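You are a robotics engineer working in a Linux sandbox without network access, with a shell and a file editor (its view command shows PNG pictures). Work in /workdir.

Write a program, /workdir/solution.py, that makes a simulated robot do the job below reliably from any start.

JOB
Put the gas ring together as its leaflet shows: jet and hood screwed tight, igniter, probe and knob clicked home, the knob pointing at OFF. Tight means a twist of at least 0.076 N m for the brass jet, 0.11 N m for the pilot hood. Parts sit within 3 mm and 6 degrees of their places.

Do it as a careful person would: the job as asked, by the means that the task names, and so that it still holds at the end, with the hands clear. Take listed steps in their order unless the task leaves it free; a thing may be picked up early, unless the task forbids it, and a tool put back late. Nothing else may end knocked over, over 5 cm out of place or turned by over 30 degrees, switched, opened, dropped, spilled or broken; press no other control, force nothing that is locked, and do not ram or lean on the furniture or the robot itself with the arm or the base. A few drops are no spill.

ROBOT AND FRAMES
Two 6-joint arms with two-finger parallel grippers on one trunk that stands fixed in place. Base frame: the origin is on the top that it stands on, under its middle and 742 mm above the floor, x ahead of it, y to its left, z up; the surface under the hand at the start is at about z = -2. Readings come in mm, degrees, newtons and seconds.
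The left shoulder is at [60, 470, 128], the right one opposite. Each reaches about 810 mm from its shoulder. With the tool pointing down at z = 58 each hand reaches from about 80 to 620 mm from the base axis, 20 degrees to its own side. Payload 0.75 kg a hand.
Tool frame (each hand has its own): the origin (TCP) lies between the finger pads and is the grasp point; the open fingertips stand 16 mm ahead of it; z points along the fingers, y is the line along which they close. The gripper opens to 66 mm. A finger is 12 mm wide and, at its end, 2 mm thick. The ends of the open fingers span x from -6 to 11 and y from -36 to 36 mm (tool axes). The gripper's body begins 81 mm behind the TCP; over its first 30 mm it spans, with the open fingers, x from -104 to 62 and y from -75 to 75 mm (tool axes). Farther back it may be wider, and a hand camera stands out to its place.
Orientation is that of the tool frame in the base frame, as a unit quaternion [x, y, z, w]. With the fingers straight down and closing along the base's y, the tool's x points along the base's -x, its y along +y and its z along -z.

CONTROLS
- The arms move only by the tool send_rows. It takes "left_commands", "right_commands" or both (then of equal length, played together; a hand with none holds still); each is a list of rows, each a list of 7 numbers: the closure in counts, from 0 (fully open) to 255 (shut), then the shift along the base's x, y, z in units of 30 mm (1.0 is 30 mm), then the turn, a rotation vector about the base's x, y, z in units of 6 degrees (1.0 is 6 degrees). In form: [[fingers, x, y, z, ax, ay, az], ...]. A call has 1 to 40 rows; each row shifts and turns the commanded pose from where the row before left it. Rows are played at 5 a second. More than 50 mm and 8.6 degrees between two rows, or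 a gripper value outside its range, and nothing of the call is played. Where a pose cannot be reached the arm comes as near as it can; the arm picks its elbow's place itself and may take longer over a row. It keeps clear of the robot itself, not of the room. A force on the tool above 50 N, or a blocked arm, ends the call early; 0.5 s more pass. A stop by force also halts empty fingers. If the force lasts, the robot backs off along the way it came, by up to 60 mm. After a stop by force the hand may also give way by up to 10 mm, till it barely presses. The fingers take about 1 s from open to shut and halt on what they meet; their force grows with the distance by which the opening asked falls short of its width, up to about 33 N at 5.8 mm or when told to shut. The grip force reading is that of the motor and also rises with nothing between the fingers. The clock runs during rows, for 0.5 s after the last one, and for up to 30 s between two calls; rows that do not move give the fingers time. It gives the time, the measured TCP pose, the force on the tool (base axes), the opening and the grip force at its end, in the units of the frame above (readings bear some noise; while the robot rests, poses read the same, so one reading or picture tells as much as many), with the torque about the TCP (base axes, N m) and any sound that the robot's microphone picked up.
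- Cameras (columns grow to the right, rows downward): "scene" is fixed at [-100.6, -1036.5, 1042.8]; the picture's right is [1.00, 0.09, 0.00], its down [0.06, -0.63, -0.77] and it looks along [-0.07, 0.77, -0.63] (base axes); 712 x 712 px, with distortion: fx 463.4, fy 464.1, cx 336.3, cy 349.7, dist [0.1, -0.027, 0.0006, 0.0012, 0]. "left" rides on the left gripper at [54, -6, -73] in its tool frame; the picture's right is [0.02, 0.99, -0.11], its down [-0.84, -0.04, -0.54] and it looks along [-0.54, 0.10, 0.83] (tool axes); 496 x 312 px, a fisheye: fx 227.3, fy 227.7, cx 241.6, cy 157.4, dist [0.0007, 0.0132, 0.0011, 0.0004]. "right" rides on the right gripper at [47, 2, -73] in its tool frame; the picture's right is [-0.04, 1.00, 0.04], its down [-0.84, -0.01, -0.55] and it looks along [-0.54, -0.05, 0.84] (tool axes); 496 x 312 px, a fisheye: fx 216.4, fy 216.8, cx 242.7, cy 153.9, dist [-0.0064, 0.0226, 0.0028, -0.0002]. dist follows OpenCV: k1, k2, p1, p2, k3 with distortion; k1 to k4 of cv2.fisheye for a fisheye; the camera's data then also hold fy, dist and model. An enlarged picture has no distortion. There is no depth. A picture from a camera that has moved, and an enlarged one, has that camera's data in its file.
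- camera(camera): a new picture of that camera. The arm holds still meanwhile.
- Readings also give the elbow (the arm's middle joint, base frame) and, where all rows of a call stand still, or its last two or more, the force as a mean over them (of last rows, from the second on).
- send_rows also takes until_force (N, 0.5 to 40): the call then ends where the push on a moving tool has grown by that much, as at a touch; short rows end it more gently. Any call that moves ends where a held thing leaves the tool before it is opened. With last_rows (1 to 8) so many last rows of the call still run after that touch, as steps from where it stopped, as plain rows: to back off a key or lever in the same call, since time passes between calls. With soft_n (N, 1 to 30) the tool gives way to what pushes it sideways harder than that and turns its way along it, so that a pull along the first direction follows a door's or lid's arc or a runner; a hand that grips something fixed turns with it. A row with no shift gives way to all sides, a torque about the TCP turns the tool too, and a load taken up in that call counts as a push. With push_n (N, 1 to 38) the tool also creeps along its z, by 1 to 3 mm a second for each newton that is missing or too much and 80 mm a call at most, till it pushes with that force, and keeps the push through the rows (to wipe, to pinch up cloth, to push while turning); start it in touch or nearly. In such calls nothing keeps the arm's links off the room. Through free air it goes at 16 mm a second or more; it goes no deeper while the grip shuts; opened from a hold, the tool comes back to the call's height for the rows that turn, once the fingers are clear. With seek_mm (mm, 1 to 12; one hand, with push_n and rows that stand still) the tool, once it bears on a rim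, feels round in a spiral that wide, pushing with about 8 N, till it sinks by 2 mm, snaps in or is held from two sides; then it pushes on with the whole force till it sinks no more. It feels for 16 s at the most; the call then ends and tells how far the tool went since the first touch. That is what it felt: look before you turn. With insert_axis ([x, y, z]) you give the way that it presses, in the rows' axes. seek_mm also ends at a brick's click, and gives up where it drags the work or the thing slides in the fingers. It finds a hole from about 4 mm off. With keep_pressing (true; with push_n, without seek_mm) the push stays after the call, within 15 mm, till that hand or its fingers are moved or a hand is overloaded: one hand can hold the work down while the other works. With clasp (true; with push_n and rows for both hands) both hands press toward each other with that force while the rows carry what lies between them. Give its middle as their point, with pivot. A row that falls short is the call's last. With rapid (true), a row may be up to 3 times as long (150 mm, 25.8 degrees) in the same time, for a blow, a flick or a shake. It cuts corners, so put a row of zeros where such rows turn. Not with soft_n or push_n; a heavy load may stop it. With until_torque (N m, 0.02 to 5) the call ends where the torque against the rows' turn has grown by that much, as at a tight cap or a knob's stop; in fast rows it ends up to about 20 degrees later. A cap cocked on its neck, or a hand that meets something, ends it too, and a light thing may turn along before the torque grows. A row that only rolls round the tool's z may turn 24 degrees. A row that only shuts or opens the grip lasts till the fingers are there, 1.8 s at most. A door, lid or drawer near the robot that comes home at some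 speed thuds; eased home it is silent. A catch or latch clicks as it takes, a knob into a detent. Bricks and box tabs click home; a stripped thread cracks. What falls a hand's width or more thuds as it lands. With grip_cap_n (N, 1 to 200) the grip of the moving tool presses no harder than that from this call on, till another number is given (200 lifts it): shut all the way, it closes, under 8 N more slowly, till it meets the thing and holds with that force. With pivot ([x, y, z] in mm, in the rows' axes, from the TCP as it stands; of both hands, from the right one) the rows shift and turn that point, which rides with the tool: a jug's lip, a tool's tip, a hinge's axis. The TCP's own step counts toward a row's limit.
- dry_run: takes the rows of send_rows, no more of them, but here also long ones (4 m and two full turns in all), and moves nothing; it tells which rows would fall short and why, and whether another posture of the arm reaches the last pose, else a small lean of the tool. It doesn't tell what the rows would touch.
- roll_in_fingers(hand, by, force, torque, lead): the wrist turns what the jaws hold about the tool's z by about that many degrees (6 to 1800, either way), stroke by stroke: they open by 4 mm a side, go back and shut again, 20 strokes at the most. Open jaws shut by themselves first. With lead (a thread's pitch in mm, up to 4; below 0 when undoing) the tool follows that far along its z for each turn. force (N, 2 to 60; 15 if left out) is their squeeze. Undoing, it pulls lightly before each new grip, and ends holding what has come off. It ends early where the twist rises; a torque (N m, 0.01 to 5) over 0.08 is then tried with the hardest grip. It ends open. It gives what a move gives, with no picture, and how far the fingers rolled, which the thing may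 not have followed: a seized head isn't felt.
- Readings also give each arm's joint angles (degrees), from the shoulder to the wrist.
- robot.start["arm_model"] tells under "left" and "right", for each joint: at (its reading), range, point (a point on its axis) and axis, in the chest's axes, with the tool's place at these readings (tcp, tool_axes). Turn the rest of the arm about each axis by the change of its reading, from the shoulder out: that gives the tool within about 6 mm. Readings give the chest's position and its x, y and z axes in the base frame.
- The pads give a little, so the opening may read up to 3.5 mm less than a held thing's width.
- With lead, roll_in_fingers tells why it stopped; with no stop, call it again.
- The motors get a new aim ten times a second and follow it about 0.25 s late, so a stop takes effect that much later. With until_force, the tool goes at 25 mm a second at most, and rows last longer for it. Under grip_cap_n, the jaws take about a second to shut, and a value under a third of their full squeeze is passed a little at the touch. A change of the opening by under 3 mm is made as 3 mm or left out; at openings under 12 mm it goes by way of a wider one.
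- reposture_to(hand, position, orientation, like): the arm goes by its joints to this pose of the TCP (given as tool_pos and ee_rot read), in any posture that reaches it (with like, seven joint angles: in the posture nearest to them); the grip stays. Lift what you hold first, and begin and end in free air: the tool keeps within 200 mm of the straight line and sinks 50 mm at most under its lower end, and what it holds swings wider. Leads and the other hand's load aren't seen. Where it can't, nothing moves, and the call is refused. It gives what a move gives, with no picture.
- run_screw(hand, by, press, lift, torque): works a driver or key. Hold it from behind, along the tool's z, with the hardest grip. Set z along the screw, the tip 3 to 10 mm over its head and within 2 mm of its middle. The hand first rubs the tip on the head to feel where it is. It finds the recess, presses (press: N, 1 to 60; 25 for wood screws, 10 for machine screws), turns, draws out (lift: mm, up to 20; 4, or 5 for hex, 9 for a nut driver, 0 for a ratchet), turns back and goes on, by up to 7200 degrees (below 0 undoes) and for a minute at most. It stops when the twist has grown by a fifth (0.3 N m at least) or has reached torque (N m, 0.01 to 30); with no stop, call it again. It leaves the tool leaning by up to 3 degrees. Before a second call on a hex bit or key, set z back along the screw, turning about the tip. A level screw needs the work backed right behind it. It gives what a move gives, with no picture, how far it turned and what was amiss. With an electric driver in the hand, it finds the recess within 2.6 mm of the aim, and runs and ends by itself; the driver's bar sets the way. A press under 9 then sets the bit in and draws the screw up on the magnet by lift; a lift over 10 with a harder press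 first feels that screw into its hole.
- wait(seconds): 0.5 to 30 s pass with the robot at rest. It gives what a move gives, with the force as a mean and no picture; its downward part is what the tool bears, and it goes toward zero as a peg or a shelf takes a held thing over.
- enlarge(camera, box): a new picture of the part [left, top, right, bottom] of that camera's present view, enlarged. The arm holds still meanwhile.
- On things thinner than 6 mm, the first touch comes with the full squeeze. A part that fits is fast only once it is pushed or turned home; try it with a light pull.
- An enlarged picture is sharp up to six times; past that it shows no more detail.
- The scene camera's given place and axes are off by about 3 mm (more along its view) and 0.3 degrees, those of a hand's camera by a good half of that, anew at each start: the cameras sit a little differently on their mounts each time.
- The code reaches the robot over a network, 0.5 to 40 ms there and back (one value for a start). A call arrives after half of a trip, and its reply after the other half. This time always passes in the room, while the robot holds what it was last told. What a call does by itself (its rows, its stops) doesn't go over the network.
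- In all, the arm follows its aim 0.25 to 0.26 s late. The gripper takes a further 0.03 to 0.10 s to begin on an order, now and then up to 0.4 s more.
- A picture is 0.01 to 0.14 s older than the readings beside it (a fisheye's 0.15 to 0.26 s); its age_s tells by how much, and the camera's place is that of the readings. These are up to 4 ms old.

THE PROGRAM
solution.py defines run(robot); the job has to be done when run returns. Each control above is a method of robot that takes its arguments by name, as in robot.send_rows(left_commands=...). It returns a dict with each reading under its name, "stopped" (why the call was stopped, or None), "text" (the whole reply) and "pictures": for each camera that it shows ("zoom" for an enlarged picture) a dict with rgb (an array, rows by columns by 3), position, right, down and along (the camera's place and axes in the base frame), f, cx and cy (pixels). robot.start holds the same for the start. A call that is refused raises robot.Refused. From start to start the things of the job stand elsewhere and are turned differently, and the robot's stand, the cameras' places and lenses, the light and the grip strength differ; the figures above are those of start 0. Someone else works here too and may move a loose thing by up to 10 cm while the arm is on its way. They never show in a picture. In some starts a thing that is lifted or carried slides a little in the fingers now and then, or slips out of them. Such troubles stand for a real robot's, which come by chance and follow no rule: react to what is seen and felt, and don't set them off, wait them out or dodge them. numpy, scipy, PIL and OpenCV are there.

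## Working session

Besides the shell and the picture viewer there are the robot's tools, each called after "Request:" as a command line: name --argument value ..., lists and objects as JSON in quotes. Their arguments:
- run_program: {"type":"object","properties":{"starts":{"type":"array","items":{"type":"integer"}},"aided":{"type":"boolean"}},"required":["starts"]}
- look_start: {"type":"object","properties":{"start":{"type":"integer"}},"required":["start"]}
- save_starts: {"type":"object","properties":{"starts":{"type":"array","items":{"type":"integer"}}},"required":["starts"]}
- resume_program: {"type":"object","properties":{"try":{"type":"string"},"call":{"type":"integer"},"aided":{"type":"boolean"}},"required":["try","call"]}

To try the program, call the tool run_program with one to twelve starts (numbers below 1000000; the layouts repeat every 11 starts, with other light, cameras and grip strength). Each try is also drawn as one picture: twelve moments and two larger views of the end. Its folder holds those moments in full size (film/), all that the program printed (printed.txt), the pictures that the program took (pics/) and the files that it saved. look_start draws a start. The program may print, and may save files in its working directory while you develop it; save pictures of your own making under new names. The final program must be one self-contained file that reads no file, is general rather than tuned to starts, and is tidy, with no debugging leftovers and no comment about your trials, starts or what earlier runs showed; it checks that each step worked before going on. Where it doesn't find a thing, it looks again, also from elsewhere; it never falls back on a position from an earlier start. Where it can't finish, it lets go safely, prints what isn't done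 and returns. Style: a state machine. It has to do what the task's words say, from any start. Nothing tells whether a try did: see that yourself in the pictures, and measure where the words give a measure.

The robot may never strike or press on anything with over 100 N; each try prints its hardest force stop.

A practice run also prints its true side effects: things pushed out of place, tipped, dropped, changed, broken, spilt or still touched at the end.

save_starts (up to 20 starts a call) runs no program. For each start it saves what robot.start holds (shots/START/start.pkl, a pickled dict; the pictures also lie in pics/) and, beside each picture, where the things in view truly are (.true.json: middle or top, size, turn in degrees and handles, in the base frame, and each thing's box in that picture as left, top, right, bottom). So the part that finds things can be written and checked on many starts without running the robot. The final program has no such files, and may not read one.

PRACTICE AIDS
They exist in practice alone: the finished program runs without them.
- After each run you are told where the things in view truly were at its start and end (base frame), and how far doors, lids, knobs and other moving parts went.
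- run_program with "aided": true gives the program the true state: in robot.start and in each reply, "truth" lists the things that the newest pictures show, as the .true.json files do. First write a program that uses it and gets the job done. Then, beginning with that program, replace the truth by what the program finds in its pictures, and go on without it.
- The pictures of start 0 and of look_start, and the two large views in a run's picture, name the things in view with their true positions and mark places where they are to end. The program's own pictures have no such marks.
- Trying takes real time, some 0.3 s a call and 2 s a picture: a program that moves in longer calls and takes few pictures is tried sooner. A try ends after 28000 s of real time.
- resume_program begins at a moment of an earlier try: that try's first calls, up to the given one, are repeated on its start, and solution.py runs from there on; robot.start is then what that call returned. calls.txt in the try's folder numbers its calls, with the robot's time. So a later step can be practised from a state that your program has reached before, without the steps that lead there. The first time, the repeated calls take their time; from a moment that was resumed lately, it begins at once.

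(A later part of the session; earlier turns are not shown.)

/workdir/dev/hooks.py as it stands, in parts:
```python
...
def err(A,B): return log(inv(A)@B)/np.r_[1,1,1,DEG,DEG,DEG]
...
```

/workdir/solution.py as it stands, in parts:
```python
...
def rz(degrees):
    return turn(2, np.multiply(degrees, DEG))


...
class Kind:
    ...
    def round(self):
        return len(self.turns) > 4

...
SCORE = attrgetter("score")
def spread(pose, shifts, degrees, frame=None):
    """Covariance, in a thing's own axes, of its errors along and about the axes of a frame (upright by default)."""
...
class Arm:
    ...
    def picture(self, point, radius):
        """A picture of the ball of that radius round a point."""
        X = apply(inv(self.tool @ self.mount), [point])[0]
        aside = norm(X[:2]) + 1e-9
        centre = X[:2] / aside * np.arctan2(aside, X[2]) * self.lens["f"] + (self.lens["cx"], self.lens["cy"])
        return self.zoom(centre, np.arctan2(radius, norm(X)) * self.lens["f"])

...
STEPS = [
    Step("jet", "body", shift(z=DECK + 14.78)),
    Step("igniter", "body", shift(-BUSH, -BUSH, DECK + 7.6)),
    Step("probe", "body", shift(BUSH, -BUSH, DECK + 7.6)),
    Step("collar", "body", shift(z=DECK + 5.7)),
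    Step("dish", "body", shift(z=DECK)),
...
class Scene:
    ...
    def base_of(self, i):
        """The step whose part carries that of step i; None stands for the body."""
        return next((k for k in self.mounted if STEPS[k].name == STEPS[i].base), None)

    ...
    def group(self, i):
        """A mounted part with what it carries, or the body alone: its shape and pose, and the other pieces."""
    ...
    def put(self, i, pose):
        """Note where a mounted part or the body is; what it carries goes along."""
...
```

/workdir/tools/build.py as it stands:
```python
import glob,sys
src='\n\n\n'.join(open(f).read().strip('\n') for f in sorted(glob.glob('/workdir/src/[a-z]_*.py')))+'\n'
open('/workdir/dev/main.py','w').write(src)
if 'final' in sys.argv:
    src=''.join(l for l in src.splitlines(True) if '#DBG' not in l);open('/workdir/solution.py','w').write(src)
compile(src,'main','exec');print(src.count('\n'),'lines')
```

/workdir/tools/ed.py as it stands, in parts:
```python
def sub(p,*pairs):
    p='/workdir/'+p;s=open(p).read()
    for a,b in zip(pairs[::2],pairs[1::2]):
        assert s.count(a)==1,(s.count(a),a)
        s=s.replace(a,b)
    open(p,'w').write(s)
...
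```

```bash
cd /workdir; cat src/h_job.py
```

```text
# ----------------------------------------------------------------- the job

# Where a hand stands for the survey (distance from its shoulder, heading toward the middle, outward tilt):
# on its inner and on its outer side, and from how far beside the body these are needed.
SURVEY = [([(190, -12, -4), (190, 32, -4), (190, 75, 0), (350, 72, 8), (510, 62, 12), (510, 42, 12),
            (350, 45, 8), (450, 22, 8), (340, 12, 8), (430, -10, 8)], 520),
          ([(350, -45, 8), (510, -38, 12), (510, -62, 12), (350, -72, 8), (190, -65, 0)], 370)]
PROBES = [(0, 0), (0, 0), (1.4, 0), (-1.4, 0), (0, 1.4), (0, -1.4)]  # where to aim in the tries at a seat
MARGIN = 1.5  # of the twist that is felt over the one that is asked for
MAX_MOVES = 16  # for one step
MAX_SURVEYS = 3  # for one step
MAX_LOOKS = 5  # at what may be a lost part, between two surveys
MAX_REPAIRS = 6
MAX_TROUBLES = 30


class Job:
    """The state machine.  Each state is a method that returns the next state.

    First survey > calibrate > take_stock > examine.  Then, for each step of the leaflet,
    plan > approach > take > lift > carry > seat > fasten > release > check, and at last inspect > finish.
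    Where one grasp does not do, carry leads to set_down, and release back to plan.
    A part that is not where it should be leads to search, any other Trouble to recover.
    """

    def __init__(self, robot):
        self.robot = robot
        self.arms = [Arm(robot, "left"), Arm(robot, "right")]
        self.arm = self.arms[0]  # the one at work
        self.parked = {arm for arm in self.arms if abs(arm.q[0]) < 5 * DEG}
        self.scene = Scene()
        self.glimpse = None  # the body's rough pose
        self.pictures = []  # of the table, since it last changed
        self.surveyed = False  # whether those show all of it
        self.step = self.part = self.move = None
        self.grasp = None  # the tool's pose on the part while that is held
        self.twists = []  # read while screwing
        self.snaps_before = 0  # when the held part was taken
        self.repairs = 0  # how often a mounted part has been taken back into the work
        self.counts = Counter()  # of what has been tried in this step

    def run(self):
        state, troubles = self.survey, 0
        state = self.first_state(state)  #DBG
        while state:
            try:
                self.trace(state)  #DBG
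                state = state()
            except (Trouble, ValueError, self.robot.Refused) as trouble:  # ValueError: a fit with nothing to go on
                print(f"{state.__name__}: {trouble}")
                troubles += 1
                state = self.recover if troubles < MAX_TROUBLES else self.finish

    def count(self, what):
        self.counts[what] += 1
        return self.counts[what]

    def blame_grasp(self, weight=1):
        """Make the present grasp dearer, the more so the more often it has failed, and by half as much those from its side."""
        ways, penalties, style = self.part.kind.grasps[:, :3, 2], self.part.penalties[self.move.side], self.move.style
        rise = (2.5 * weight + penalties[style]) / 2
        penalties[angle_deg(ways, ways[style]) < 5] += rise
        penalties[style] += rise

    # ---- listening

    @property
    def snaps(self):
        return sum(arm.snaps for arm in self.arms)

    def clicked(self):
        """Whether the held part has been heard to snap in."""
        return self.part.kind.name in CLICKS and self.snaps > self.snaps_before

    def suspects(self):
        """The parts that were clicked home, the last one first, if one of them has been heard to pop out since."""
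        steps = sorted((i for i in self.scene.mounted if STEPS[i].name in CLICKS), reverse=True)
        return steps if self.snaps < len(steps) and self.repairs < MAX_REPAIRS else []

    # ---- moving

    def park(self, arm):
        if arm not in self.parked:
            home = shift(290, np.copysign(490, arm.shoulder[1]), 230) @ DOWN
            arm.follow(find_path(arm, home, self.scene.terrain(), np.zeros((0, 3))))
            self.parked.add(arm)

    def travel(self, arm, goal, slack=20):
        for other in set(self.arms) - {arm}:
            self.park(other)
        self.parked.discard(arm)
        self.arm = arm
        if self.grasp is None:
            arm.follow(find_path(arm, goal, self.scene.terrain(), np.zeros((0, 3))))
        else:
            load = apply(inv(arm.tool) @ shift(z=-self.allowance) @ self.held_pose, self.part.kind.skin)
            arm.follow(find_path(arm, goal, self.scene.terrain(self.part), load))
        if norm((arm.tool - goal)[:3, 3]) > 8:
            arm.glide(goal, 25)
        if norm((arm.tool - goal)[:3, 3]) > slack:
            raise Trouble(f"the {arm.side} hand did not get to its place")

    def back_out(self):
        """Draw the open fingers back from a part."""
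        arm = self.arm
        arm.creep(arm.tool @ shift(z=-STAND_OFF), -arm.tool[:3, 2], PAD, (10, 12))

    # ---- looking

    @property
    def held_pose(self):
        return self.arm.tool @ inv(self.grasp)

    @property
    def leeway(self):
        """How far the held part may slide down without leaving the fingers."""
        top = apply(self.held_pose, self.part.kind.shape.corners)[:, 2].max()
        return np.clip(top + 6 - apply(self.arm.tool, [PAD])[0, 2], 6, 38)

    @property
    def allowance(self):
        """The extra height at which a long part is carried, in case it slides."""
        return 0.7 * self.leeway * (self.part.kind.name in RACKED)

    def look_from(self, arm, tools, ball=None):
        """Pictures from these tool poses: the panorama, and then the ball (point, radius) if one is given."""
        pictures = []
        arm.set_jaws(66)
        for T in tools:
            self.travel(arm, T, np.inf)
            pictures += arm.panorama() + ([arm.picture(*ball)] if ball else [])
        return pictures

    def look_round(self, point, radius):
        """Near pictures of a place from three sides."""
        terrain = self.scene.terrain()
        for distances, over in (((170, 220), 12), ((280, 340), 12)) if radius < 100 else (((260, 300), 22), ((300, 400), 16)):
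            tools, arm = max(((viewpoints(arm, point, distances, terrain, over), arm) for arm in self.arms), key=lambda item: len(item[0]))
            if len(tools) > 8:
                break
        rays = (tools @ arm.mount)[:, :3, 3] - point
        rays /= norm(rays, axis=1, keepdims=True)
        merits = -0.05 * norm(arm.joints(tools) - arm.q, axis=1)
        chosen, gaps = [], rays[:, 2] * 2
        for _ in range(min(3, len(tools))):
            chosen.append((gaps + merits).argmax())
            gaps = norm(rays[:, None] - rays[chosen], axis=2).prod(1) ** (1 / len(chosen))
        return self.look_from(arm, tools[chosen], (point, radius))

    def see_seat(self, i):
        """Measure the body, and then the piece that carries a seat, from where the hand is."""
        scene = self.scene
        screens = [(self.part.kind.shape, self.part.pose if self.grasp is None else self.held_pose)]
        picture = self.arm.picture(scene.seat_of(i)[:3, 3], 85)
        for reach, turns in ((8, [0]), (45, range(-16, 17, 2))):
            start = picture.search(scene.assembly, scene.body @ rz(turns), reach, screens)[0][1]
            prior = scene.body if len(turns) == 1 else shift(z=scene.table - start[2, 3]) @ start
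            fit = picture.fit(scene.assembly, prior, spread(prior, (reach, reach, 0.3), (0.05, 0.05, reach / 20)), start, screens, 9)
            print("   body", round(fit.score, 2), err(scene.body, fit.pose))  #DBG
            if fit.score > 0.42:
                break
        else:
            raise Trouble("the body is not where it was")
        scene.put(None, fit.pose)
        base = scene.base_of(i)
        shape, pose, others = scene.group(base)
        play = spread(pose, (1.2, 1.2, 0.1), (0.05, 0.05, 0.2 if base is None else 3))
        fit = max((picture.fit(shape, pose, play, start, screens + others, 9)
                   for start in pose @ rz([0] if base is None else [0, -3, 3, -6, 6])), key=SCORE)
        print("   base", round(fit.score, 2), err(pose, fit.pose))  #DBG
        if fit.score > 0.4:
            scene.put(base, fit.pose)

    def see_held(self):
        """Measure how the part sits in the fingers; it may have slid or swung."""
        arm, kind = self.arm, self.part.kind
        picture = arm.picture(apply(self.held_pose, [kind.shape.middle])[0], kind.shape.radius + 14)
        pads = picture.tool @ shift(*PAD)
        angles = np.arange(0, 36 if kind.name in RACKED else 24, 130 / kind.shape.radius)
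        guesses = [swing @ shift(z=-slide) @ picture.tool @ inv(self.grasp)
                   for slide in np.arange(0, self.leeway, 4) for swing in pads @ ry(np.r_[angles, -angles[1:]]) @ inv(pads)]
        degrees = (4, 4, 2) if kind.name == "dish" else (0.6, 2.5, 2 if kind.name == "knob" or kind.round else 0.6)
        sockets = self.scene.screens(self.part) if kind.name == "support" else ()
        fit = picture.match(kind, guesses, 8, (2, 0.7, 1), degrees, pads, sockets)
        print("   held", round(fit.score, 2), round(arm.width, 1), err(inv(fit.pose) @ pads, self.grasp @ shift(*PAD)))  #DBG
        if fit.score > 0.35:
            self.grasp = inv(fit.pose) @ picture.tool
        return fit.score > 0.35

    def holding(self):
        """Whether the part is in the fingers, by their opening and, for a thin one, by sight."""
        width = self.part.kind.widths[self.move.style]
        if width < 6:
            return self.arm.width < width + 3 and self.see_held()
        return -4.5 < self.arm.width - width < 2

    def socket_follows(self, before, after):
        """Whether two pictures show that what is round the held part's foot has gone along with the hand."""
        kind = self.part.kind
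        stout = Shape(*[(hull[:, None] + box(*[(-2, 2)] * 3)).reshape(-1, 3) for hull in kind.shape.hulls])
        first, last = (picture.tool @ inv(self.grasp) for picture in (before, after))
        rim = apply(first, box(np.arange(-20, 20, 0.7), np.arange(-16, 16, 0.7), (kind.depth,)))
        scores = []
        for moved, play in ((rim, 3), (apply(last @ inv(first), rim), 2)):
            seen = before.shows(rim, [(stout, first)]) & after.shows(moved, [(stout, last)])
            scores.append(before.likeness(rim[seen], after, moved[seen], play))
        print("   socket", np.array(scores), self.arm.force)  #DBG
        return scores[1] > scores[0] + 0.08

    def see_part(self, reach):
        """Measure the part where it lies; tells whether it was seen."""
        part, kind = self.part, self.part.kind
        picture = self.arm.picture(part.middle, kind.shape.radius + reach)
        flat = part.seat is None and part.bottom < self.scene.table + 4 and kind.name not in RACKED
        middle = shift(*part.middle)
        turns = [0, -5, 5, -10, 10] if len(kind.attitudes(part.pose)) > 1 else [0]
        play = reach if part.seat is None else 0.8
        fit = picture.match(kind, middle @ rz(turns) @ inv(middle) @ part.pose, reach, (play, play, 1.2 if flat else 2),
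                            (0.4, 0.4, 6) if flat else (2.5, 2.5, 6), screens=self.scene.screens(part))
        colour = picture.share(kind.colour, apply(fit.pose, kind.core))
        print("   part", round(fit.score, 2), round(colour, 2), err(part.pose, fit.pose))  #DBG
        if fit.score > (0.4 if colour > 0.2 else 0.52):
            part.pose, part.score = fit.pose, fit.score
        return part.pose is fit.pose

    # ---- states: finding things

    def survey(self):
        """Take pictures of the table till the body is found, and then of all that lies round it."""
        aside = (0, -9, 5)[(self.count("surveys") - 1) % 3]
        for arm, (stations, span) in itertools.product(self.arms, SURVEY):
            tools = [shift(*arm.shoulder[:2]) @ rz(-np.sign(arm.shoulder[1]) * (heading + aside))
                     @ shift(radius - 4 * abs(aside), 0, 265) @ ry(-tilt) @ DOWN for radius, heading, tilt in stations]
            tools = [T for T in tools if self.glimpse is None or abs((T - self.glimpse)[1, 3]) < span]
            self.pictures += self.look_from(arm, tools)
            if tools:
                arm.table_tint = table_tint([picture for picture in self.pictures if picture.arm is arm])
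            if self.glimpse is None:
                found = find_body(body_shape(), self.pictures[::4])
                self.glimpse = shift(z=-found.pose[2, 3]) @ level(found.pose) if found.score > 0.6 else None
        if self.glimpse is None:
            raise Trouble("the gas ring's body is not in sight")
        self.surveyed = True
        return self.calibrate if self.scene.body is None else self.take_stock

    def calibrate(self):
        """Look at the body from many postures to learn each arm's errors and the gas ring's size."""
        shape, pictures = body_shape(), []
        middle = apply(self.glimpse, [shape.middle])[0]
        arms = [arm for arm in self.arms if any(picture.arm is arm for picture in self.pictures)]
        for arm in arms:
            tools = viewpoints(arm, middle, (200, 260), self.scene.terrain())
            if len(tools) < 40:
                tools = viewpoints(arm, middle, (220, 280, 340, 400), self.scene.terrain())
            for T in varied(arm, tools, 8):
                self.travel(arm, T, np.inf)
                pictures.append(arm.picture(middle, 160))
        body = max(self.glimpse @ rz([0, 90, 180, 270]), key=lambda T: sum(locate(p, shape, T, 70).score for p in pictures[:3]))
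        sightings = [(picture, locate(picture, shape, body, 70)) for picture in pictures]
        body, scale, error = calibrate(arms, sightings, body)
        print("   calibrated", np.array([scale, error]), np.array([fit.score for _, fit in sightings]))  #DBG
        for _ in range(2):
            sightings = [(picture, resight(picture, shape, body, scale)) for picture in pictures]
            body, scale, error = calibrate(arms, sightings, body)
        print("   calibrated", np.array([scale, error]), np.array([fit.score for _, fit in sightings]), log(body))  #DBG
        if error > 1.5:
            raise Trouble("the pictures of the body do not agree")
        self.pictures += pictures
        for picture in self.pictures:
            picture.update()
        self.arms, self.scene.body = arms, body
        self.scene.set_scale(scale)
        return self.take_stock

    def take_stock(self):
        """Find the parts in the pictures and, after a survey, chart the rest of the table."""
        self.scene.review(self.pictures)
        self.scene.take_stock(self.pictures)
        if self.surveyed:
            self.scene.draw_chart(self.pictures)
        return self.examine

    def examine(self):
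        """Take a close look at each part that is in doubt."""
        scene = self.scene
        part = next((part for part in scene.loose if not part.examined and (part.tumbled or part.score < SURE)), None)
< truncated lines 287-371 >
...earch
        self.snaps_before = self.snaps
        self.see_held()
        if part.fast or part.seat == move.seat and move.final and kind.proud and self.count("pushes") % (3 if kind.name in CLICKS else 9):
            return self.fasten
        return self.lift

    def lift(self):
        """Draw the part up.  A standing support goes slowly, as it may jam in its socket and bring the rack along."""
        arm, part, start = self.arm, self.part, self.arm.tool
        depth, foot = part.kind.depth, inv(self.grasp)[:3, 3]
        if part.kind.name == "support" and part.pose[2, 2] > 0.95:
            clear = self.held_pose[2, 3] + depth + 6
            before = arm.picture(apply(self.held_pose, [depth * UP])[0], 35)
            arm.creep(shift(z=depth + 10) @ start, UP, foot, (2, 2.5))
            if self.socket_follows(before, arm.picture(apply(self.held_pose, [depth * UP])[0], 35)):
                print("lift: the support has jammed in its socket")
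                arm.creep(start, -UP, foot, (2, 3.5), 0.3)
                self.blame_grasp()
                return self.release
            self.see_held()
            arm.creep(shift(z=clear - self.held_pose[2, 3]) @ arm.tool, UP, foot, (2, 2.5))
        else:
            arm.creep(shift(z=depth + 6) @ start, UP, PAD, (5, 8))
        part.seat, part.penalties[:] = None, 0
        return self.carry

    def carry(self):
        """Bring the part over the place where it is to go."""
        arm, kind, move = self.arm, self.part.kind, self.move
        targets = move.target @ kind.turns
        costs = hold_costs(arm, targets @ move.intent, kind.opening, kind.hover, self.scene.terrain(self.part))
        rolls = arm.joints(targets @ self.grasp)[:, 5]
        costs = np.minimum(costs, 50) + arm.strain(targets @ self.grasp)
        costs += rolls if move.final and kind.name in TWISTS else 0.1 * abs(rolls - arm.q[5])
        self.move = move._replace(target=targets[costs.argmin()])
        extra = self.allowance
        while extra > 0 and np.isinf(arm.strain(shift(z=kind.hover + extra) @ self.move.target @ self.grasp)):
            extra = max(extra - 5, 0)
        self.travel(arm, shift(z=kind.hover + extra) @ self.move.target @ self.grasp)
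        if not self.holding():
            raise Trouble(f"the {kind.name} has left the fingers")
        if extra:
            self.see_held()
            arm.glide(shift(z=kind.hover) @ self.move.target @ self.grasp)
        return self.set_down if move.seat is None else self.seat

    def set_down(self):
        """Stand the part on the table for a new grasp."""
        arm = self.arm
        self.see_held()
        goal, foot = self.move.target @ self.grasp, inv(self.grasp)[:3, 3]
        arm.glide(shift(z=18) @ goal)
        arm.creep(shift(z=3) @ goal, -UP, foot, (2, 6))
        arm.creep(shift(z=-3) @ goal, -UP, foot, (1.5, 1.5), 0.2, 3.5)
        print("   set", err(self.move.target, self.held_pose), arm.force)  #DBG
        return self.release

    def seat(self):
        """Look, let the part down into its seat, and look again; try anew where it has not gone in."""
        arm, kind, scene, i = self.arm, self.part.kind, self.scene, self.move.seat
        for probe in PROBES:
            if kind.name == "support":  # its foot shows best against the bare deck
                arm.glide(scene.seat_of(i) @ shift(0, 22, kind.hover) @ self.grasp)
                self.see_held()
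                arm.glide(scene.seat_of(i) @ shift(z=kind.hover) @ self.grasp)
            else:
                self.see_held()
            self.see_seat(i)
            goal = kind.nearest(scene.seat_of(i), self.move.target) @ shift(*probe) @ self.grasp
            foot = inv(self.grasp)[:3, 3]
            if np.isinf(arm.strain(goal)) and np.isinf(arm.strain(shift(z=kind.hover) @ goal)):
                break
            far = norm((goal - arm.tool)[:2, 3]) > 14
            arm.glide(shift(z=kind.hover - 3 * (not far)) @ goal)
            if far:
                continue
            arm.creep(shift(z=kind.depth + 1.5) @ goal, -UP, foot, (2, 6))
            arm.centre(goal, foot)
            print("   entry", err(goal @ inv(self.grasp), self.held_pose), arm.force)  #DBG
            beyond = 3 if kind.proud else 0.3
            if not self.suspects():
                slack = beyond + min(kind.entered, kind.proud + 2.5) - 0.7
                arm.lower(shift(z=-beyond) @ goal, foot, slack, kind.catch, kind.wiggle, 1.5 * (kind.name in CLICKS))
            print("   down", err(goal @ inv(self.grasp), self.held_pose), arm.force, self.snaps)  #DBG
            if not self.holding():
                break
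            self.see_held()
            misfit = scene.misfit(i, self.held_pose)
            print("   SEAT", kind.name, np.array(scene.misfit(i, self.held_pose)))  #DBG
            self.part.fast = self.clicked()
            if -5 < misfit.high < kind.entered and misfit.aside < 10 and misfit.tilt_deg < 15 or self.part.fast:
                self.part.seat = i
                return self.fasten if self.move.final and square(kind, self.grasp) else self.release
            arm.creep(shift(z=kind.hover) @ goal, UP, foot, (4, 8))
            if self.suspects():
                break
        raise Trouble(f"the {kind.name} did not go into its seat")

    def fasten(self):
        """Screw or push the part home."""
        part, name = self.part, self.part.kind.name
        if name in TWISTS:
            part.fast = self.screw(TWISTS[name])
        if name in CLICKS:
            part.fast = self.click() or part.fast
        if name in ("hood", "knob") and part.fast:
            self.set_true()
        return self.release

    def screw(self, twist):
        """One stroke of the wrist; tells whether the part is tight.

        The grip slips before the thread can strip, and the stroke ends where slipping fingers walk off the axis.
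        """
        arm, start, stiff = self.arm, self.arm.tool, 0
        grip = 19 if self.count("strokes") < 7 else 33
        while arm.q[5] < UPPER_LIMITS[5] - 16 * DEG and norm((arm.tool - start)[:2, 3]) < 4.5:
            free = np.median([0.04] * 5 + self.twists)
            arm.roll(4 if stiff else 16, grip)
            self.twists.append(arm.twist)
            stiff = stiff + 1 if arm.twist - free > 0.055 else 0
            if stiff: print("   stiff", round(arm.q[5] / DEG), np.array([free, arm.twist]), grip, np.array(self.scene.misfit(self.step, self.held_pose)), arm.force)  #DBG
            if arm.twist - free > MARGIN * twist:
                for _ in range(2):
                    arm.roll(0.4, grip)
                    self.twists.append(arm.twist)
                print("   tight?", np.array(self.twists[-3:]))  #DBG
                if np.mean(self.twists[-3:]) - free > MARGIN * twist:
                    return True
            grip += 3 * (stiff > 1)
        print("   stroke", np.round(np.array(self.twists[-19:]) * 100).astype(int), np.array(self.scene.misfit(self.step, self.held_pose)), arm.force)  #DBG
        return False

    def click(self):
        """Push and wiggle the part until it is heard to snap in."""
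        arm, most = self.arm, 23 if self.part.fast else 38
        for _ in range(16):
            if self.clicked() or arm.force[2] > most or self.scene.misfit(self.step, self.held_pose).high < -3:
                break
            arm.press(3)
            if not self.clicked():
                arm.wiggle(self.part.kind.wiggle, inv(self.grasp)[:3, 3])
            print("   press", np.array(self.scene.misfit(self.step, self.held_pose)), arm.force, self.snaps)  #DBG
        return self.clicked()

    def skew(self):
        """How the held knob is off OFF, or the cross under the held hood off the body's axes: (degrees, way)."""
        scene = self.scene
        self.see_seat(self.step)
        if self.part.kind.name == "knob":
            self.see_held()
            return scene.misfit(self.step, self.held_pose).turn_deg, np.zeros(2)
        seat = scene.seat_of(self.step)
        return log(inv(scene.body) @ seat)[5] / DEG, (seat - scene.body)[:2, 3]

    def set_true(self):
        """Point the knob at OFF, or bring back the cross, which tightening the hood has moved in its play."""
        arm = self.arm
        arm.unload()
        for _ in range(6):
            error, aside = self.skew()
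            print("   skew", round(error, 1), aside, arm.twist, arm.force)  #DBG
            if abs(error) > 1.2 and abs(arm.q[5] + error * DEG) < UPPER_LIMITS[5] + 4 * DEG:
                arm.roll(error)
            elif norm(aside) > 1 and self.count("nudges") < 4:
                arm.centre(shift(*-aside) @ arm.tool, PAD)
            else:
                break

    def release(self):
        """Take the push off, open the fingers and draw them back."""
        arm, part = self.arm, self.part
        arm.set_jaws(0 if self.holding() else arm.width)
        arm.unload()
        part.pose, self.grasp = self.held_pose, None
        if part.seat is not None and not part.kind.proud:
            part.pose = part.kind.nearest(self.scene.seat_of(part.seat), part.pose)
        arm.jaws(min(part.kind.opening, part.kind.widths[self.move.style] + 14))
        self.back_out()
        if part.kind.name == "support" and part.bottom < self.scene.table + 4:  # it may have fallen over
            return self.search
        return self.check if part.seat == self.step and (part.fast or not part.kind.proud) else self.plan

    def check(self):
        """See that the part sits in its place; only then is the step done."""
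        scene, part = self.scene, self.part
        self.see_seat(self.step)
        part.pose = part.kind.nearest(scene.seat_of(self.step), part.pose)
        if not self.see_part(8) and not part.fast:
            return self.search
        misfit = scene.misfit(self.step, part.pose)
        print("   CHECK", part.kind.name, np.array(misfit), np.array([log(T)[5] / DEG for i, T in scene.mounted.items() if i in (3, 5)]), np.array([(scene.piece(i)[1] - scene.body)[:2, 3] for i in (3, 5) if i in scene.mounted]).ravel())  #DBG
        down = part.fast or misfit.aside < 3 and misfit.high < part.kind.entered and misfit.tilt_deg < 7
        if down and abs(misfit.turn_deg) < (3.5 if part.fast else 6):
            scene.loose.remove(part)
            scene.put(self.step, scene.seat_of(self.step) @ rz(misfit.turn_deg))
            self.counts.clear()
            self.twists.clear()
            if part.kind.name == "support" and (part.score < 0.6 or misfit.high > 3) or not scene.todo:
                return self.inspect
        return self.plan

    def inspect(self):
        """See from three sides that the heads and supports, which only rest in their seats, are all there and down."""
        scene = self.scene
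        pictures = self.look_round(scene.body[:3, 3] + 75 * UP, 125)
        for i in [i for i in scene.mounted if STEPS[i].name in ("head", "support")]:
            score, pose = scene.sight_seat(i, pictures)
            if (score < 0.36 or scene.misfit(i, pose).high > 4) and self.repairs < MAX_REPAIRS:
                print(f"inspect: a {STEPS[i].name} is not in its seat")
                self.repairs += 1
                self.step, self.part = i, scene.unmount(i)
                break
        return self.plan

    # ---- states: trouble and the end

    def repair(self):
        """Take one of the parts that may have popped out back into the work, to be pushed home again."""
        scene, steps = self.scene, self.suspects()
        self.step = steps[self.repairs % len(steps)]
        self.repairs += 1
        self.part = scene.unmount(self.step)
        self.part.fast = True
        return self.plan

    def recover(self):
        """Get clear, find the body again, and go on from what the hand holds."""
        arm, scene = self.arm, self.scene
        if scene.body is None:
            self.glimpse, self.pictures = None, []
            return self.survey if self.counts["surveys"] < MAX_SURVEYS else self.finish
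        if self.grasp is not None and self.clicked():
            self.part.seat, self.part.fast = self.move.seat, True
        if self.grasp is not None and self.part.seat is not None:
            return self.release
        lost = self.grasp is not None and not self.holding()
        if lost:
            self.part.pose, self.part.seat, self.grasp = shift(*arm.tool[:2, 3], scene.table), None, None
        arm.glide(arm.tool_at(raised(arm, arm.tool, max(arm.tool[2, 3], scene.table + 170), REACH)))
        if lost:
            return self.search
        self.find_body_again()
        if self.grasp is None:
            if self.part in scene.loose:
                self.blame_grasp()
            return self.plan
        style, intent = self.part.kind.nearest_grasp(self.grasp)
        self.move = self.move._replace(style=style, intent=intent)
        router = Router(scene, self.arms, self.part)
        again = self.count("recoveries") % (4 if self.part.kind.name == "support" else 2) and not self.suspects()
        move = router.next_move(self.step, self.move) if again else None
        move = move or router.next_move(self.step, self.move, set_down=True)
        self.move = move or self.move
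        return self.carry if move else self.finish

    def find_body_again(self):
        arm, scene = self.arm, self.scene
        for T in varied(arm, viewpoints(arm, scene.centre, (300, 360), Terrain(Terrain.uncharted() + 40, FIXTURES.hulls), 24), 4):
            self.travel(arm, T, np.inf)
            picture = arm.picture(scene.centre, 230)
            if self.grasp is not None:
                picture.blank(self.part.kind.shape, self.held_pose)
            fit = max(locate(picture, scene.assembly, scene.body, 110), find_body(scene.assembly, [picture]), key=SCORE)
            prior = shift(z=scene.table - fit.pose[2, 3]) @ level(fit.pose)
            fit = picture.fit(scene.assembly, prior, spread(prior, (10, 10, 0.3), (0.05, 0.05, 3)), fit.pose)
            print("   body again", round(fit.score, 2), err(scene.body, fit.pose))  #DBG
            if fit.score > 0.5:
                scene.put(None, fit.pose)
                return

    def finish(self):
        """Put down what is still held, take the hands away and say what is left to do."""
        with suppress(Trouble, self.robot.Refused):
            if self.grasp is not None:
                self.arm.creep(shift(z=self.scene.table - self.held_pose[2, 3]) @ self.arm.tool, -UP, PAD, (3, 8))
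        with suppress(Trouble, self.robot.Refused):
            if self.grasp is not None:
                self.release()
        for arm in self.arms:
            with suppress(Trouble, self.robot.Refused):
                self.park(arm)
        left = ", ".join(STEPS[i].name for i in self.scene.todo)
        print(f"Not done: {left}." if left else "The gas ring is assembled.")


def run(robot):
    Job(robot).run()
```

```bash
cd /workdir; cat dev/t72.py; echo ------; cat dev/t73.py; echo -----; cat dev/t70.py; ls -la /tmp/p87.pkl; nproc
```

```text
from t70 import *
run='045_start87';scale=pickle.load(open('/workdir/runs/043_start76/state%d.pkl'%states_of('043_start76')[-1],'rb'));print(scale)
sc=Scene();sc.set_scale(scale);B=sc.body=shift(295.5,170,-1.5)@rz(-83)
for i in range(10): sc.put(i,sc.seat_of(i))
nominal=dict(sc.mounted);P=[]
for n in (1367,1373,1376,1379,1382,1385,1388,1397):
    p=Pic(run,n);sc.body=locate(p,sc.assembly,B,25).pose
    for _ in range(2):
        shape,pose,others=sc.group(None);shape.join(sc.kinds['dish'].shape,sc.mounted[4]);others=[sc.piece(k) for k in sc.mounted if k!=4]
        b=max((p.fit(shape,pose,spread(pose,(3,3,3),(2,2,4)),s,others,9) for s in pose@rz([0,-3,3,-6,6])),key=SCORE);sc.body=b.pose
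    shape,pose,others=sc.group(5);g=max((p.fit(shape,pose,spread(pose,(1.2,1.2,1),(.3,.3,4)),s,others,9) for s in pose@rz([0,-3,3,6,-6])),key=SCORE)
    print(n,round(b.score,2),b.samples,round(g.score,2),err(pose,g.pose))
    E=B@inv(b.pose);p.camera=E@p.camera;p.tool=E@p.tool;p.view=inv(p.camera);P.append((n,p,err(pose,g.pose)[5]))
pickle.dump((P,B,scale),open('/tmp/p87.pkl','wb'))
------
from t70 import *
from types import SimpleNamespace as NS
P,B,scale=pickle.load(open('/tmp/p87.pkl','rb'))
for first in (1,0,-2,-4):
    sc=Scene();sc.set_scale(scale);sc.body=B
    for i in range(10): sc.put(i,sc.seat_of(i)@rz(first*(i==5)))
    job=Job.__new__(Job);job.scene=sc;job.step=10;job.grasp=None;job.part=Part(sc.kinds['hood'],sc.seat_of(10));out=[]
    for n,p,true in P[1:]:
        job.arm=NS(picture=lambda *a:p);o=sys.stdout;sys.stdout=open(os.devnull,'w');e,a=job.skew();sys.stdout=o
        out.append('%.1f/%.1f(b%.1f)'%(true,e,err(B,sc.body)[5]))
    print(first,*out,flush=True)
-----
from hooks import *
import glob
class Pic(Picture):
    def __init__(s,run,n):
        d=json.load(open(f'/workdir/runs/{run}/pics/{n:03d}_zoom.json'));d=d.get('camera',d) if 'position' not in d else d
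        s.camera=camera_pose(d);s.view=inv(s.camera);s.f=d.get('f',d.get('fx'));s.centre=np.array([d['cx'],d['cy']])
        s.rgb=cv2.imread(f'/workdir/runs/{run}/pics/{n:03d}_zoom.png')[...,::-1].copy()
        s.tool=s.camera@inv(camera_pose(dict(position=[52,-3,-73],right=[0,1,-.05],down=[-.84,-.03,-.54],along=[-.54,.04,.84])));s.fingers=finger_shape(20)
def zooms(run): return sorted(int(f.split('/')[-1].split('_')[0]) for f in glob.glob(f'/workdir/runs/{run}/pics/*_zoom.png'))
def times(run): return {int(l.split()[0]):float(l.split()[1]) for l in open(f'/workdir/runs/{run}/calls.txt')}
if __name__=='__main__':
    run='045_start87';sc=Scene();sc.set_scale(1.055);sc.body=shift(295.5,170,-1.5)@rz(-83);T=times(run)
    for i in range(10): sc.put(i,sc.seat_of(i))
    B=sc.body
    for n in zooms(run):
        if not 1050<T[n]: continue
        p=Pic(run,n);c=B[:3,3]+90*UP;u=p.project(c[None])[0]
        if norm(p.camera[:3,3]-c)>230 or abs(u-248).max()>120 or not 1.2<p.f/norm(p.camera[:3,3]-c)<4: continue
        f=locate(p,sc.assembly,B,25);sc.body=f.pose
        shape,pose,others=sc.group(None);b=p.fit(shape,pose,spread(pose,(2,2,2),(1,1,3)),None,others,9);sc.body=b.pose
        shape,pose,others=sc.group(5);g=max((p.fit(shape,pose,spread(pose,(1.2,1.2,1),(.3,.3,4)),s,others,9) for s in pose@rz([0,-3,3,6,-6])),key=SCORE)
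        print(n,T[n],round(norm(p.camera[:3,3]-c)),round(b.score,2),b.samples,round(g.score,2),err(pose,g.pose)[[0,1,5]],flush=True)
-rw-r--r-- 1 agent agent 5924497 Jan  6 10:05 /tmp/p87.pkl
2
```

```bash
cd /workdir; sed -n 1,150p src/f_scene.py; grep -n "STEPS\b" src/b_models.py; grep -n -A16 "^STEPS" src/b_models.py
```

```text
# --------------------------------------------------------------- the scene

# A step of the leaflet: the part, the part that carries it, and its seat on that one.
Step = namedtuple("Step", "name base seat")
STEPS = [
    Step("jet", "body", shift(z=DECK + 14.78)),
    Step("igniter", "body", shift(-BUSH, -BUSH, DECK + 7.6)),
    Step("probe", "body", shift(BUSH, -BUSH, DECK + 7.6)),
    Step("collar", "body", shift(z=DECK + 5.7)),
    Step("dish", "body", shift(z=DECK)),
    Step("cross", "collar", shift(z=31.4)),
    *[Step("head", "cross", shift(*peg)) for peg in circle(PEG, 16.74, 4)],
    Step("hood", "cross", shift(z=32.6)),
    *[Step("support", "body", socket) for socket in SOCKETS],
    Step("knob", "body", shift(*SPINDLE, DECK + 3.64) @ rz(90)),
]
Misfit = namedtuple("Misfit", "aside high tilt_deg turn_deg")
LARGEST_FIRST = ("dish", "cross", "collar", "support", "knob", "probe", "igniter", "head", "hood", "jet")
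RACKED = {"support": BOARD, "igniter": 8.8, "probe": 8.8}  # how high their feet stand in the rack
FOUND = 0.45  # the least score of a part that counts as seen
SURE = 0.57  # a part with a lower score gets a closer look


def post(centre, radius, height):
    return np.vstack([circle(radius, 0, 16, centre), circle(radius, height, 16, centre)])


# The robot's own camera mast, shoulders and foot plates.
FIXTURES = Shape(post((0, 0), 24, 900), post((0, 0), 46, 40),
                 *[post((60, y), 72, 170) for y in (-470, 470)],
                 *[box((-200, 165), (y - 108, y + 108), (0, 24)) for y in (-470, 470)])


def grounds_at(height):
    """The colours round a part that lies that high: table, rack or body, dish."""
    return [colour for colour, lowest in ((TABLE, -np.inf), (CREAM, 4), (grey(-3, 0), DECK + 4)) if height > lowest]


class Part:
    """A loose part: where it lies, how well it was seen, and which grasps of each arm have failed on it."""

    def __init__(self, kind, pose, score=1.0, tumbled=False, seat=None):
        self.kind, self.pose, self.score = kind, pose, score
        self.tumbled = tumbled  # how it lies is yet to be seen from near
        self.examined = False
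        self.seat = seat  # the step in whose seat it has been left
        self.fast = False  # screwed tight or clicked home
        self.penalties = np.zeros((2, len(kind.grasps)))

    @property
    def middle(self):
        return apply(self.pose, [self.kind.shape.middle])[0]

    @property
    def bottom(self):
        return apply(self.pose, self.kind.shape.corners)[:, 2].min()


class Scene:
    """The body, the parts that are mounted on it, the loose parts and a chart of all else."""

    def __init__(self):
        self.body = None
        self.mounted = {}  # index of a step: pose of its part on the part that carries it
        self.loose = []
        self.strays = {}  # by name, the last part that got lost and may have tumbled
        self.ruled_out = []  # places where a close look showed no such part
        self.holders = []  # the solids in which the rack holds its parts
        self.chart = Terrain.uncharted()
        self.set_scale(1.0)

    def set_scale(self, scale):
        self.scale, self.kinds, self.body_shape = scale, make_kinds(scale), body_shape().scaled(scale)
        self.rebuild()

    def rebuild(self):
        self.assembly = self.body_shape.scaled(1)
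        for shape, pose in map(self.piece, self.mounted):
            self.assembly.join(shape, inv(self.body) @ pose)

    @property
    def table(self):
        return self.body[2, 3]

    @property
    def centre(self):
        return apply(self.body, [self.body_shape.middle])[0]

    @property
    def todo(self):
        return [i for i in range(len(STEPS)) if i not in self.mounted]

    def base_of(self, i):
        """The step whose part carries that of step i; None stands for the body."""
        return next((k for k in self.mounted if STEPS[k].name == STEPS[i].base), None)

    def piece(self, i):
        """The shape and pose of a mounted part or of the body."""
        if i is None:
            return self.body_shape, self.body
        return self.kinds[STEPS[i].name].shape, self.piece(self.base_of(i))[1] @ self.mounted[i]

    def group(self, i):
        """A mounted part with what it carries, or the body alone: its shape and pose, and the other pieces."""
        carried = [k for k in self.mounted if i is not None and self.base_of(k) == i]
        shape, pose = self.piece(i)
        shape = shape.scaled(1)
        for other, T in map(self.piece, carried):
            shape.join(other, inv(pose) @ T)
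        return shape, pose, [self.piece(k) for k in self.mounted if k != i and k not in carried]

    def put(self, i, pose):
        """Note where a mounted part or the body is; what it carries goes along."""
        if i is None:
            for part in self.loose:
                if part.seat is not None:
                    part.pose = level(pose) @ inv(self.body) @ part.pose
            self.body = level(pose)
        else:
            self.mounted[i] = inv(self.piece(self.base_of(i))[1]) @ level(pose)
            self.rebuild()

    def unmount(self, i):
        """Count a mounted part as loose again, and give it."""
        part = Part(self.kinds[STEPS[i].name], self.piece(i)[1], seat=i)
        self.loose.append(part)
        del self.mounted[i]
        self.rebuild()
        return part

    def seat_of(self, i):
        seat = STEPS[i].seat.copy()
        seat[:3, 3] *= self.scale
        return self.piece(self.base_of(i))[1] @ seat

    def misfit(self, i, pose):
        """How a pose differs from the seat of step i."""
        kind = self.kinds[STEPS[i].name]
        error = log(inv(kind.nearest(self.seat_of(i), pose)) @ pose)
        return Misfit(norm(error[:2]), error[2], norm(error[3:5]) / DEG, 0.0 if kind.round else error[5] / DEG)

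    def sight_seat(self, i, pictures):
        """How well some pictures, each set right by the body, show a part in the seat of step i: (score, pose)."""
        kind, seat = self.kinds[STEPS[i].name], self.seat_of(i)
        pieces = [self.piece(k) for k in [None, *self.mounted] if k != i]
        corners, fits = apply(seat, kind.shape.corners), []
        for picture in best_pictures([picture for picture in pictures if picture.detail(corners) > 1.5], corners, 3):
            start = picture.search(self.assembly, [self.body], 8)[0][1]
            body = picture.fit(self.assembly, self.body, spread(self.body, (8, 8, 0.3), (0.05, 0.05, 0.4)), start, (), 9)
            if body.score > 0.42:
```

```bash
cd /workdir; cd dev; time python3 t73.py; grep -h -B2 -A1 "skew" ../runs/043_start7[4-6]/log.txt | head -90
```

```text
1 -4.8/-4.7(b-0.1) -2.2/-2.8(b0.6) 0.4/-2.2(b2.6) 2.7/-2.0(b4.6) 3.6/-2.0(b5.5) 4.0/-1.9(b5.9) 4.1/-1.9(b6.0)
0 -4.8/-4.7(b-0.1) -2.2/-2.8(b0.5) 0.4/-2.1(b2.5) 2.7/-1.9(b4.6) 3.6/-1.9(b5.5) 4.0/-1.9(b5.9) 4.1/-1.9(b6.0)
-2 -4.8/-4.6(b-0.2) -2.2/-2.7(b0.5) 0.4/-2.1(b2.5) 2.7/-2.0(b4.7) 3.6/-2.0(b5.5) 4.0/-2.0(b5.9) 4.1/-1.9(b6.0)
-4 -4.8/-4.4(b-0.5) -2.2/-2.7(b0.4) 0.4/-1.7(b2.1) 2.7/-0.9(b3.5) 3.6/-0.8(b4.4) 4.0/-0.8(b4.8) 4.1/-0.8(b4.9)
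#121   body 0.63 [-0.26  0.16 -0.4  -0.03 -0.03 -0.01]
   base 0.67 [ 0.42 -0.18  0.08 -0.02  0.02 -4.95]
   skew -5.6 [-0.04 -0.57] 0.5007747180408784 [-0.9 -1.   5.5]
#122   body 0.63 [ 0.25  0.2   0.09 -0.04  0.05  0.03]
   base 0.65 [-0.27 -0.09  0.08 -0.02  0.03  3.03]
   skew -2.6 [ 0.24 -0.51] -0.0689313273496738 [ 0.4 -1.1  4.8]
#123   body 0.63 [ 0.15 -0.25 -0.15 -0.02 -0.    0.02]
   base 0.65 [-0.    0.04  0.03 -0.02  0.03  2.55]
   skew -0.0 [ 0.25 -0.55] -0.07855915913091248 [ 0.2 -0.2  4.4]
> release 1209 1252.0 2350
--
   base 0.74 [-0.09 -0.02 -0.04  0.01 -0.03  0.11]
#230   held 0.76 35.1 [ 0.02 -0.01 -0.05 -0.01 -0.08  0.02]
   skew 0.1 [0. 0.] 0.011265282383062415 [-1.6  4.5  3.4]
> release 1842 1912.0 3386
--
#119   body 0.62 [ 0.22 -0.04 -0.06 -0.12  0.2  -0.35]
   base 0.64 [ 0.61 -0.96  0.06  0.04  0.01 -2.45]
   skew -4.8 [-0.37  0.62] 0.2225748220238262 [ 0.1  0.6 -0.1]
#120   body 0.57 [-0.13 -0.07 -0.22  0.04 -0.    0.25]
   base 0.62 [-0.02 -0.23  0.13  0.03  0.    2.92]
   skew -1.9 [-0.35  0.85] 0.015995035862099286 [-1.2  1.6 -0.2]
#121   body 0.6 [-0.31 -0.01  0.07 -0.01 -0.    0.04]
   base 0.62 [-0.19 -0.16  0.11  0.04  0.01  1.8 ]
   skew -0.1 [-0.17  1.02] -0.0440715876964266 [-0.1  0.5 -0.2]
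#122   body 0.69 [ 0.09 -0.04  0.1  -0.06 -0.   -0.09]
   base 0.63 [-0.01  0.19 -0.09  0.01 -0.01 -0.03]
   skew -0.1 [-0.14  0.83] 0.0061911803670431104 [-3.6  7.2 -0.2]
> release 1184 1204.6 2348
--
   base 0.75 [-0.03  0.02  0.04 -0.01 -0.02 -0.04]
#189   held 0.76 33.3 [ 0.38 -0.07 -0.89 -0.6   0.1  -0.53]
   skew -0.4 [0. 0.] -0.06639072956845678 [-1.1  0.9  8.1]
> release 1707 1781.0 3257
--
#120   body 0.49 [ 0.03 -0.12  0.18  0.06 -0.02  0.02]
   base 0.54 [-0.92 -0.16 -0.19  0.05 -0.02 -5.31]
   skew -5.6 [-0.01  0.31] 0.354457904930264 [-2.8  4.4  3.5]
#121   body 0.5 [-0.15  0.22 -0.16  0.04 -0.02  0.04]
   base 0.54 [-0.06  0.08 -0.09  0.05 -0.01  3.64]
   skew -2.0 [0.06 0.38] -0.05567248724872488 [ 0.7 -0.7  7.5]
#122   body 0.54 [ 0.08 -0.31  0.    0.04  0.03  0.28]
   base 0.55 [-0.14  0.12  0.03  0.05 -0.    1.34]
   skew -0.6 [0.16 0.52] -0.07633124796839447 [ 0.  -1.7  7.7]
> release 1151 1150.8 2172
--
   base 0.71 [-0.48  0.   -0.05 -0.01  0.   -0.08]
#192   held 0.73 35.3 [ 0.04 -0.   -0.03 -0.01  0.05 -0.13]
   skew 0.0 [0. 0.] -0.07457701613709533 [ -4.9 -10.7   2.8]
> release 1761 1788.8 3303
real	0m9.473s
user	0m15.692s
sys	0m0.080s
```

```bash
cd /workdir; cat > /tmp/e1.py <<'EOF'
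import sys; sys.path.insert(0,'/workdir/tools')
from ed import sub
sub('src/h_job.py',
'''        base = scene.base_of(i)
        shape, pose, others = scene.group(base)
        play = spread(pose, (1.2, 1.2, 0.1), (0.05, 0.05, 0.2 if base is None else 3))
        fit = max((picture.fit(shape, pose, play, start, screens + others, 9)
                   for start in pose @ rz([0] if base is None else [0, -3, 3, -6, 6])), key=SCORE)
        print("   base", round(fit.score, 2), err(pose, fit.pose))  #DBG
        if fit.score > 0.4:
            scene.put(base, fit.pose)
''',
'''        base = scene.base_of(i)
        for piece in [None, base] if STEPS[i].name == "hood" and self.part.fast else [base]:  # a turned cross drags that fit along
            shape, pose, others = scene.group(piece)
            play = spread(pose, (1.2, 1.2, 0.1) if piece == base else (0.2, 0.2, 0.1), (0.05, 0.05, 0.2 if base is None else 3))
            fit = max((picture.fit(shape, pose, play, start, screens + others, 9)
                       for start in pose @ rz([0] if base is None else [0, -3, 3, -6, 6])), key=SCORE)
            print("   base", piece, round(fit.score, 2), fit.samples, err(pose, fit.pose))  #DBG
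            if fit.score > 0.4:
                scene.put(piece, fit.pose)
''')
EOF
python3 /tmp/e1.py; python3 tools/build.py; cd dev; sed -i 's/job.part=Part(sc.kinds\[.hood.\],sc.seat_of(10));/&job.part.fast=True;/' t73.py; time python3 t73.py; cat hooks.py | head -70; cmp ../solution.py final_045.py && echo untouched
```

```text
2401 lines
1 -4.8/-4.7(b-0.1) -2.2/-2.3(b0.0) 0.4/0.4(b0.0) 2.7/2.7(b0.0) 3.6/3.5(b0.0) 4.0/4.0(b0.0) 4.1/4.0(b0.1)
0 -4.8/-4.7(b-0.1) -2.2/-2.3(b0.0) 0.4/0.4(b0.0) 2.7/2.7(b0.0) 3.6/3.5(b0.0) 4.0/4.0(b0.0) 4.1/4.0(b0.1)
-2 -4.8/-4.7(b-0.1) -2.2/-2.3(b0.0) 0.4/0.4(b0.0) 2.7/2.7(b0.0) 3.6/3.5(b0.0) 4.0/4.0(b0.0) 4.1/4.0(b0.1)
-4 -4.8/-4.7(b-0.1) -2.2/-2.3(b0.0) 0.4/0.4(b0.0) 2.7/2.7(b0.0) 3.6/3.5(b0.0) 4.0/4.0(b0.0) 4.1/4.0(b0.1)
import sys,pickle,os,re,time,traceback,json
sys.path.insert(0,'/workdir/dev')
import main
from main import *
np.set_printoptions(precision=2,suppress=True,linewidth=200)
N=[0]
def draw(pic,shape,pose,screens=(),im=None,col=(0,255,255)):
    if im is None: im=np.ascontiguousarray((255*(pic.rgb/255)**.6).astype(np.uint8))
    P,u,n=pic.samples(shape,pose,screens);t=n[:,::-1]*(1,-1)
    for a,b in zip(u-1.5*t,u+1.5*t): cv2.line(im,tuple(np.round(a*16).astype(int)),tuple(np.round(b*16).astype(int)),col,1,cv2.LINE_AA,4)
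    return im
def err(A,B): return log(inv(A)@B)/np.r_[1,1,1,DEG,DEG,DEG]
main.err=err
def hook_fits():
    old=Picture.fit;oldm=Picture.match;last=[]
    def show(self,shape,r,screens,who):
        im=draw(self,shape,r.pose,screens);N[0]+=1
        cv2.putText(im,'%d %s %.2f'%(N[0],who,r.score),(4,22),0,.8,(255,255,0),2)
        cv2.imwrite('fit%03d.jpg'%N[0],im[...,::-1]);print('#%d'%N[0],end='')
    def fit(self,shape,prior,cov,start=None,screens=(),*a,**k):
        r=old(self,shape,prior,cov,start,screens,*a,**k);who=sys._getframe(1).f_code.co_name
        if who=='match': last.append((shape,r,screens))
        elif who.startswith('see') or who=='find_body_again': show(self,shape,r,screens,who)
        return r
    def match(self,*a,**k):
        last.clear();r=oldm(self,*a,**k);f=sys._getframe(1)
        if f.f_code.co_qualname!='settle': show(self,*[l for l in last if l[1].score==r.score][0],f.f_code.co_name)
        return r
    Picture.fit=fit;Picture.match=match
Picture.__getstate__=lambda s:{k:v for k,v in s.__dict__.items() if k not in('edge_maps','tints','clear')}
NAMES={'air collar':('collar',18.6),'burner dish':('dish',11.2),'burner cross':('cross',21.3),'burner head':('head',8.9),'pan support':('support',43.5),'brass jet':('jet',7.5),'pilot hood':('hood',6.9),'spark igniter':('igniter',26.7),'flame probe':('probe',26.7),'gas knob':('knob',10.9)}
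def truth_of(start):
    import glob
    seen={}
    for f in glob.glob(f'/workdir/shots/{start}/pics/*.true.json'):
        d=json.load(open(f));d=d if isinstance(d,list) else d.get('things',d)
        for t in d: seen[(t['name'],tuple(round(x) for x in t['centre']))]=t
    return list(seen.values())
def load_truth(job,things,parts=True):
    for t in things:
        T=shift(*t['centre'])@rz(t['yaw']);s=job.scale
        if t['name']=='gas ring body':
            if not parts: job.body=T@shift(-32.6,-7.5,-27.1)
        elif t['name'] in NAMES and parts:
            n,h=NAMES[t['name']];job.loose.append(Part(job.kinds[n],T@shift(20.6*s*(n=='support'),0,-h*s)@rz(90*(n=='knob'))))
def extra(r):
    return [l for l in r['text'].split('\n') if not re.match('(time|left_|right_|chest|left joints|right joints)',l)]
class Spy:
    def __init__(s,robot,keep=True):
        s.r=robot;s.start=robot.start;s.Refused=robot.Refused;s.n=0;s.last=robot.start;s.f=open('rec.pkl','wb') if keep else None;s.dump(('start',{},robot.start))
    def dump(s,x):
        if s.f: pickle.dump(x,s.f);s.f.flush()
    def __getattr__(s,name):
        def call(**k):
            r=getattr(s.r,name)(**k);s.n+=1;s.dump((name,k,r))
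            if name!='enlarge':
                s.last=r;e=extra(r)
                if e: print('      [%d %s]'%(s.n,name),e)
            return r
        return call
def records(run):
    f=open(f'/workdir/runs/{run}/rec.pkl','rb')
    while True:
        try: yield pickle.load(f)
        except (EOFError,pickle.UnpicklingError): return
class Replay:
    Refused=RuntimeError
    def __init__(s,run): s.it=records(run);s.start=next(s.it)[2];s.n=0
    def __getattr__(s,name):
        def call(**k):
untouched
real	0m11.879s
user	0m18.033s
sys	0m0.100s
```

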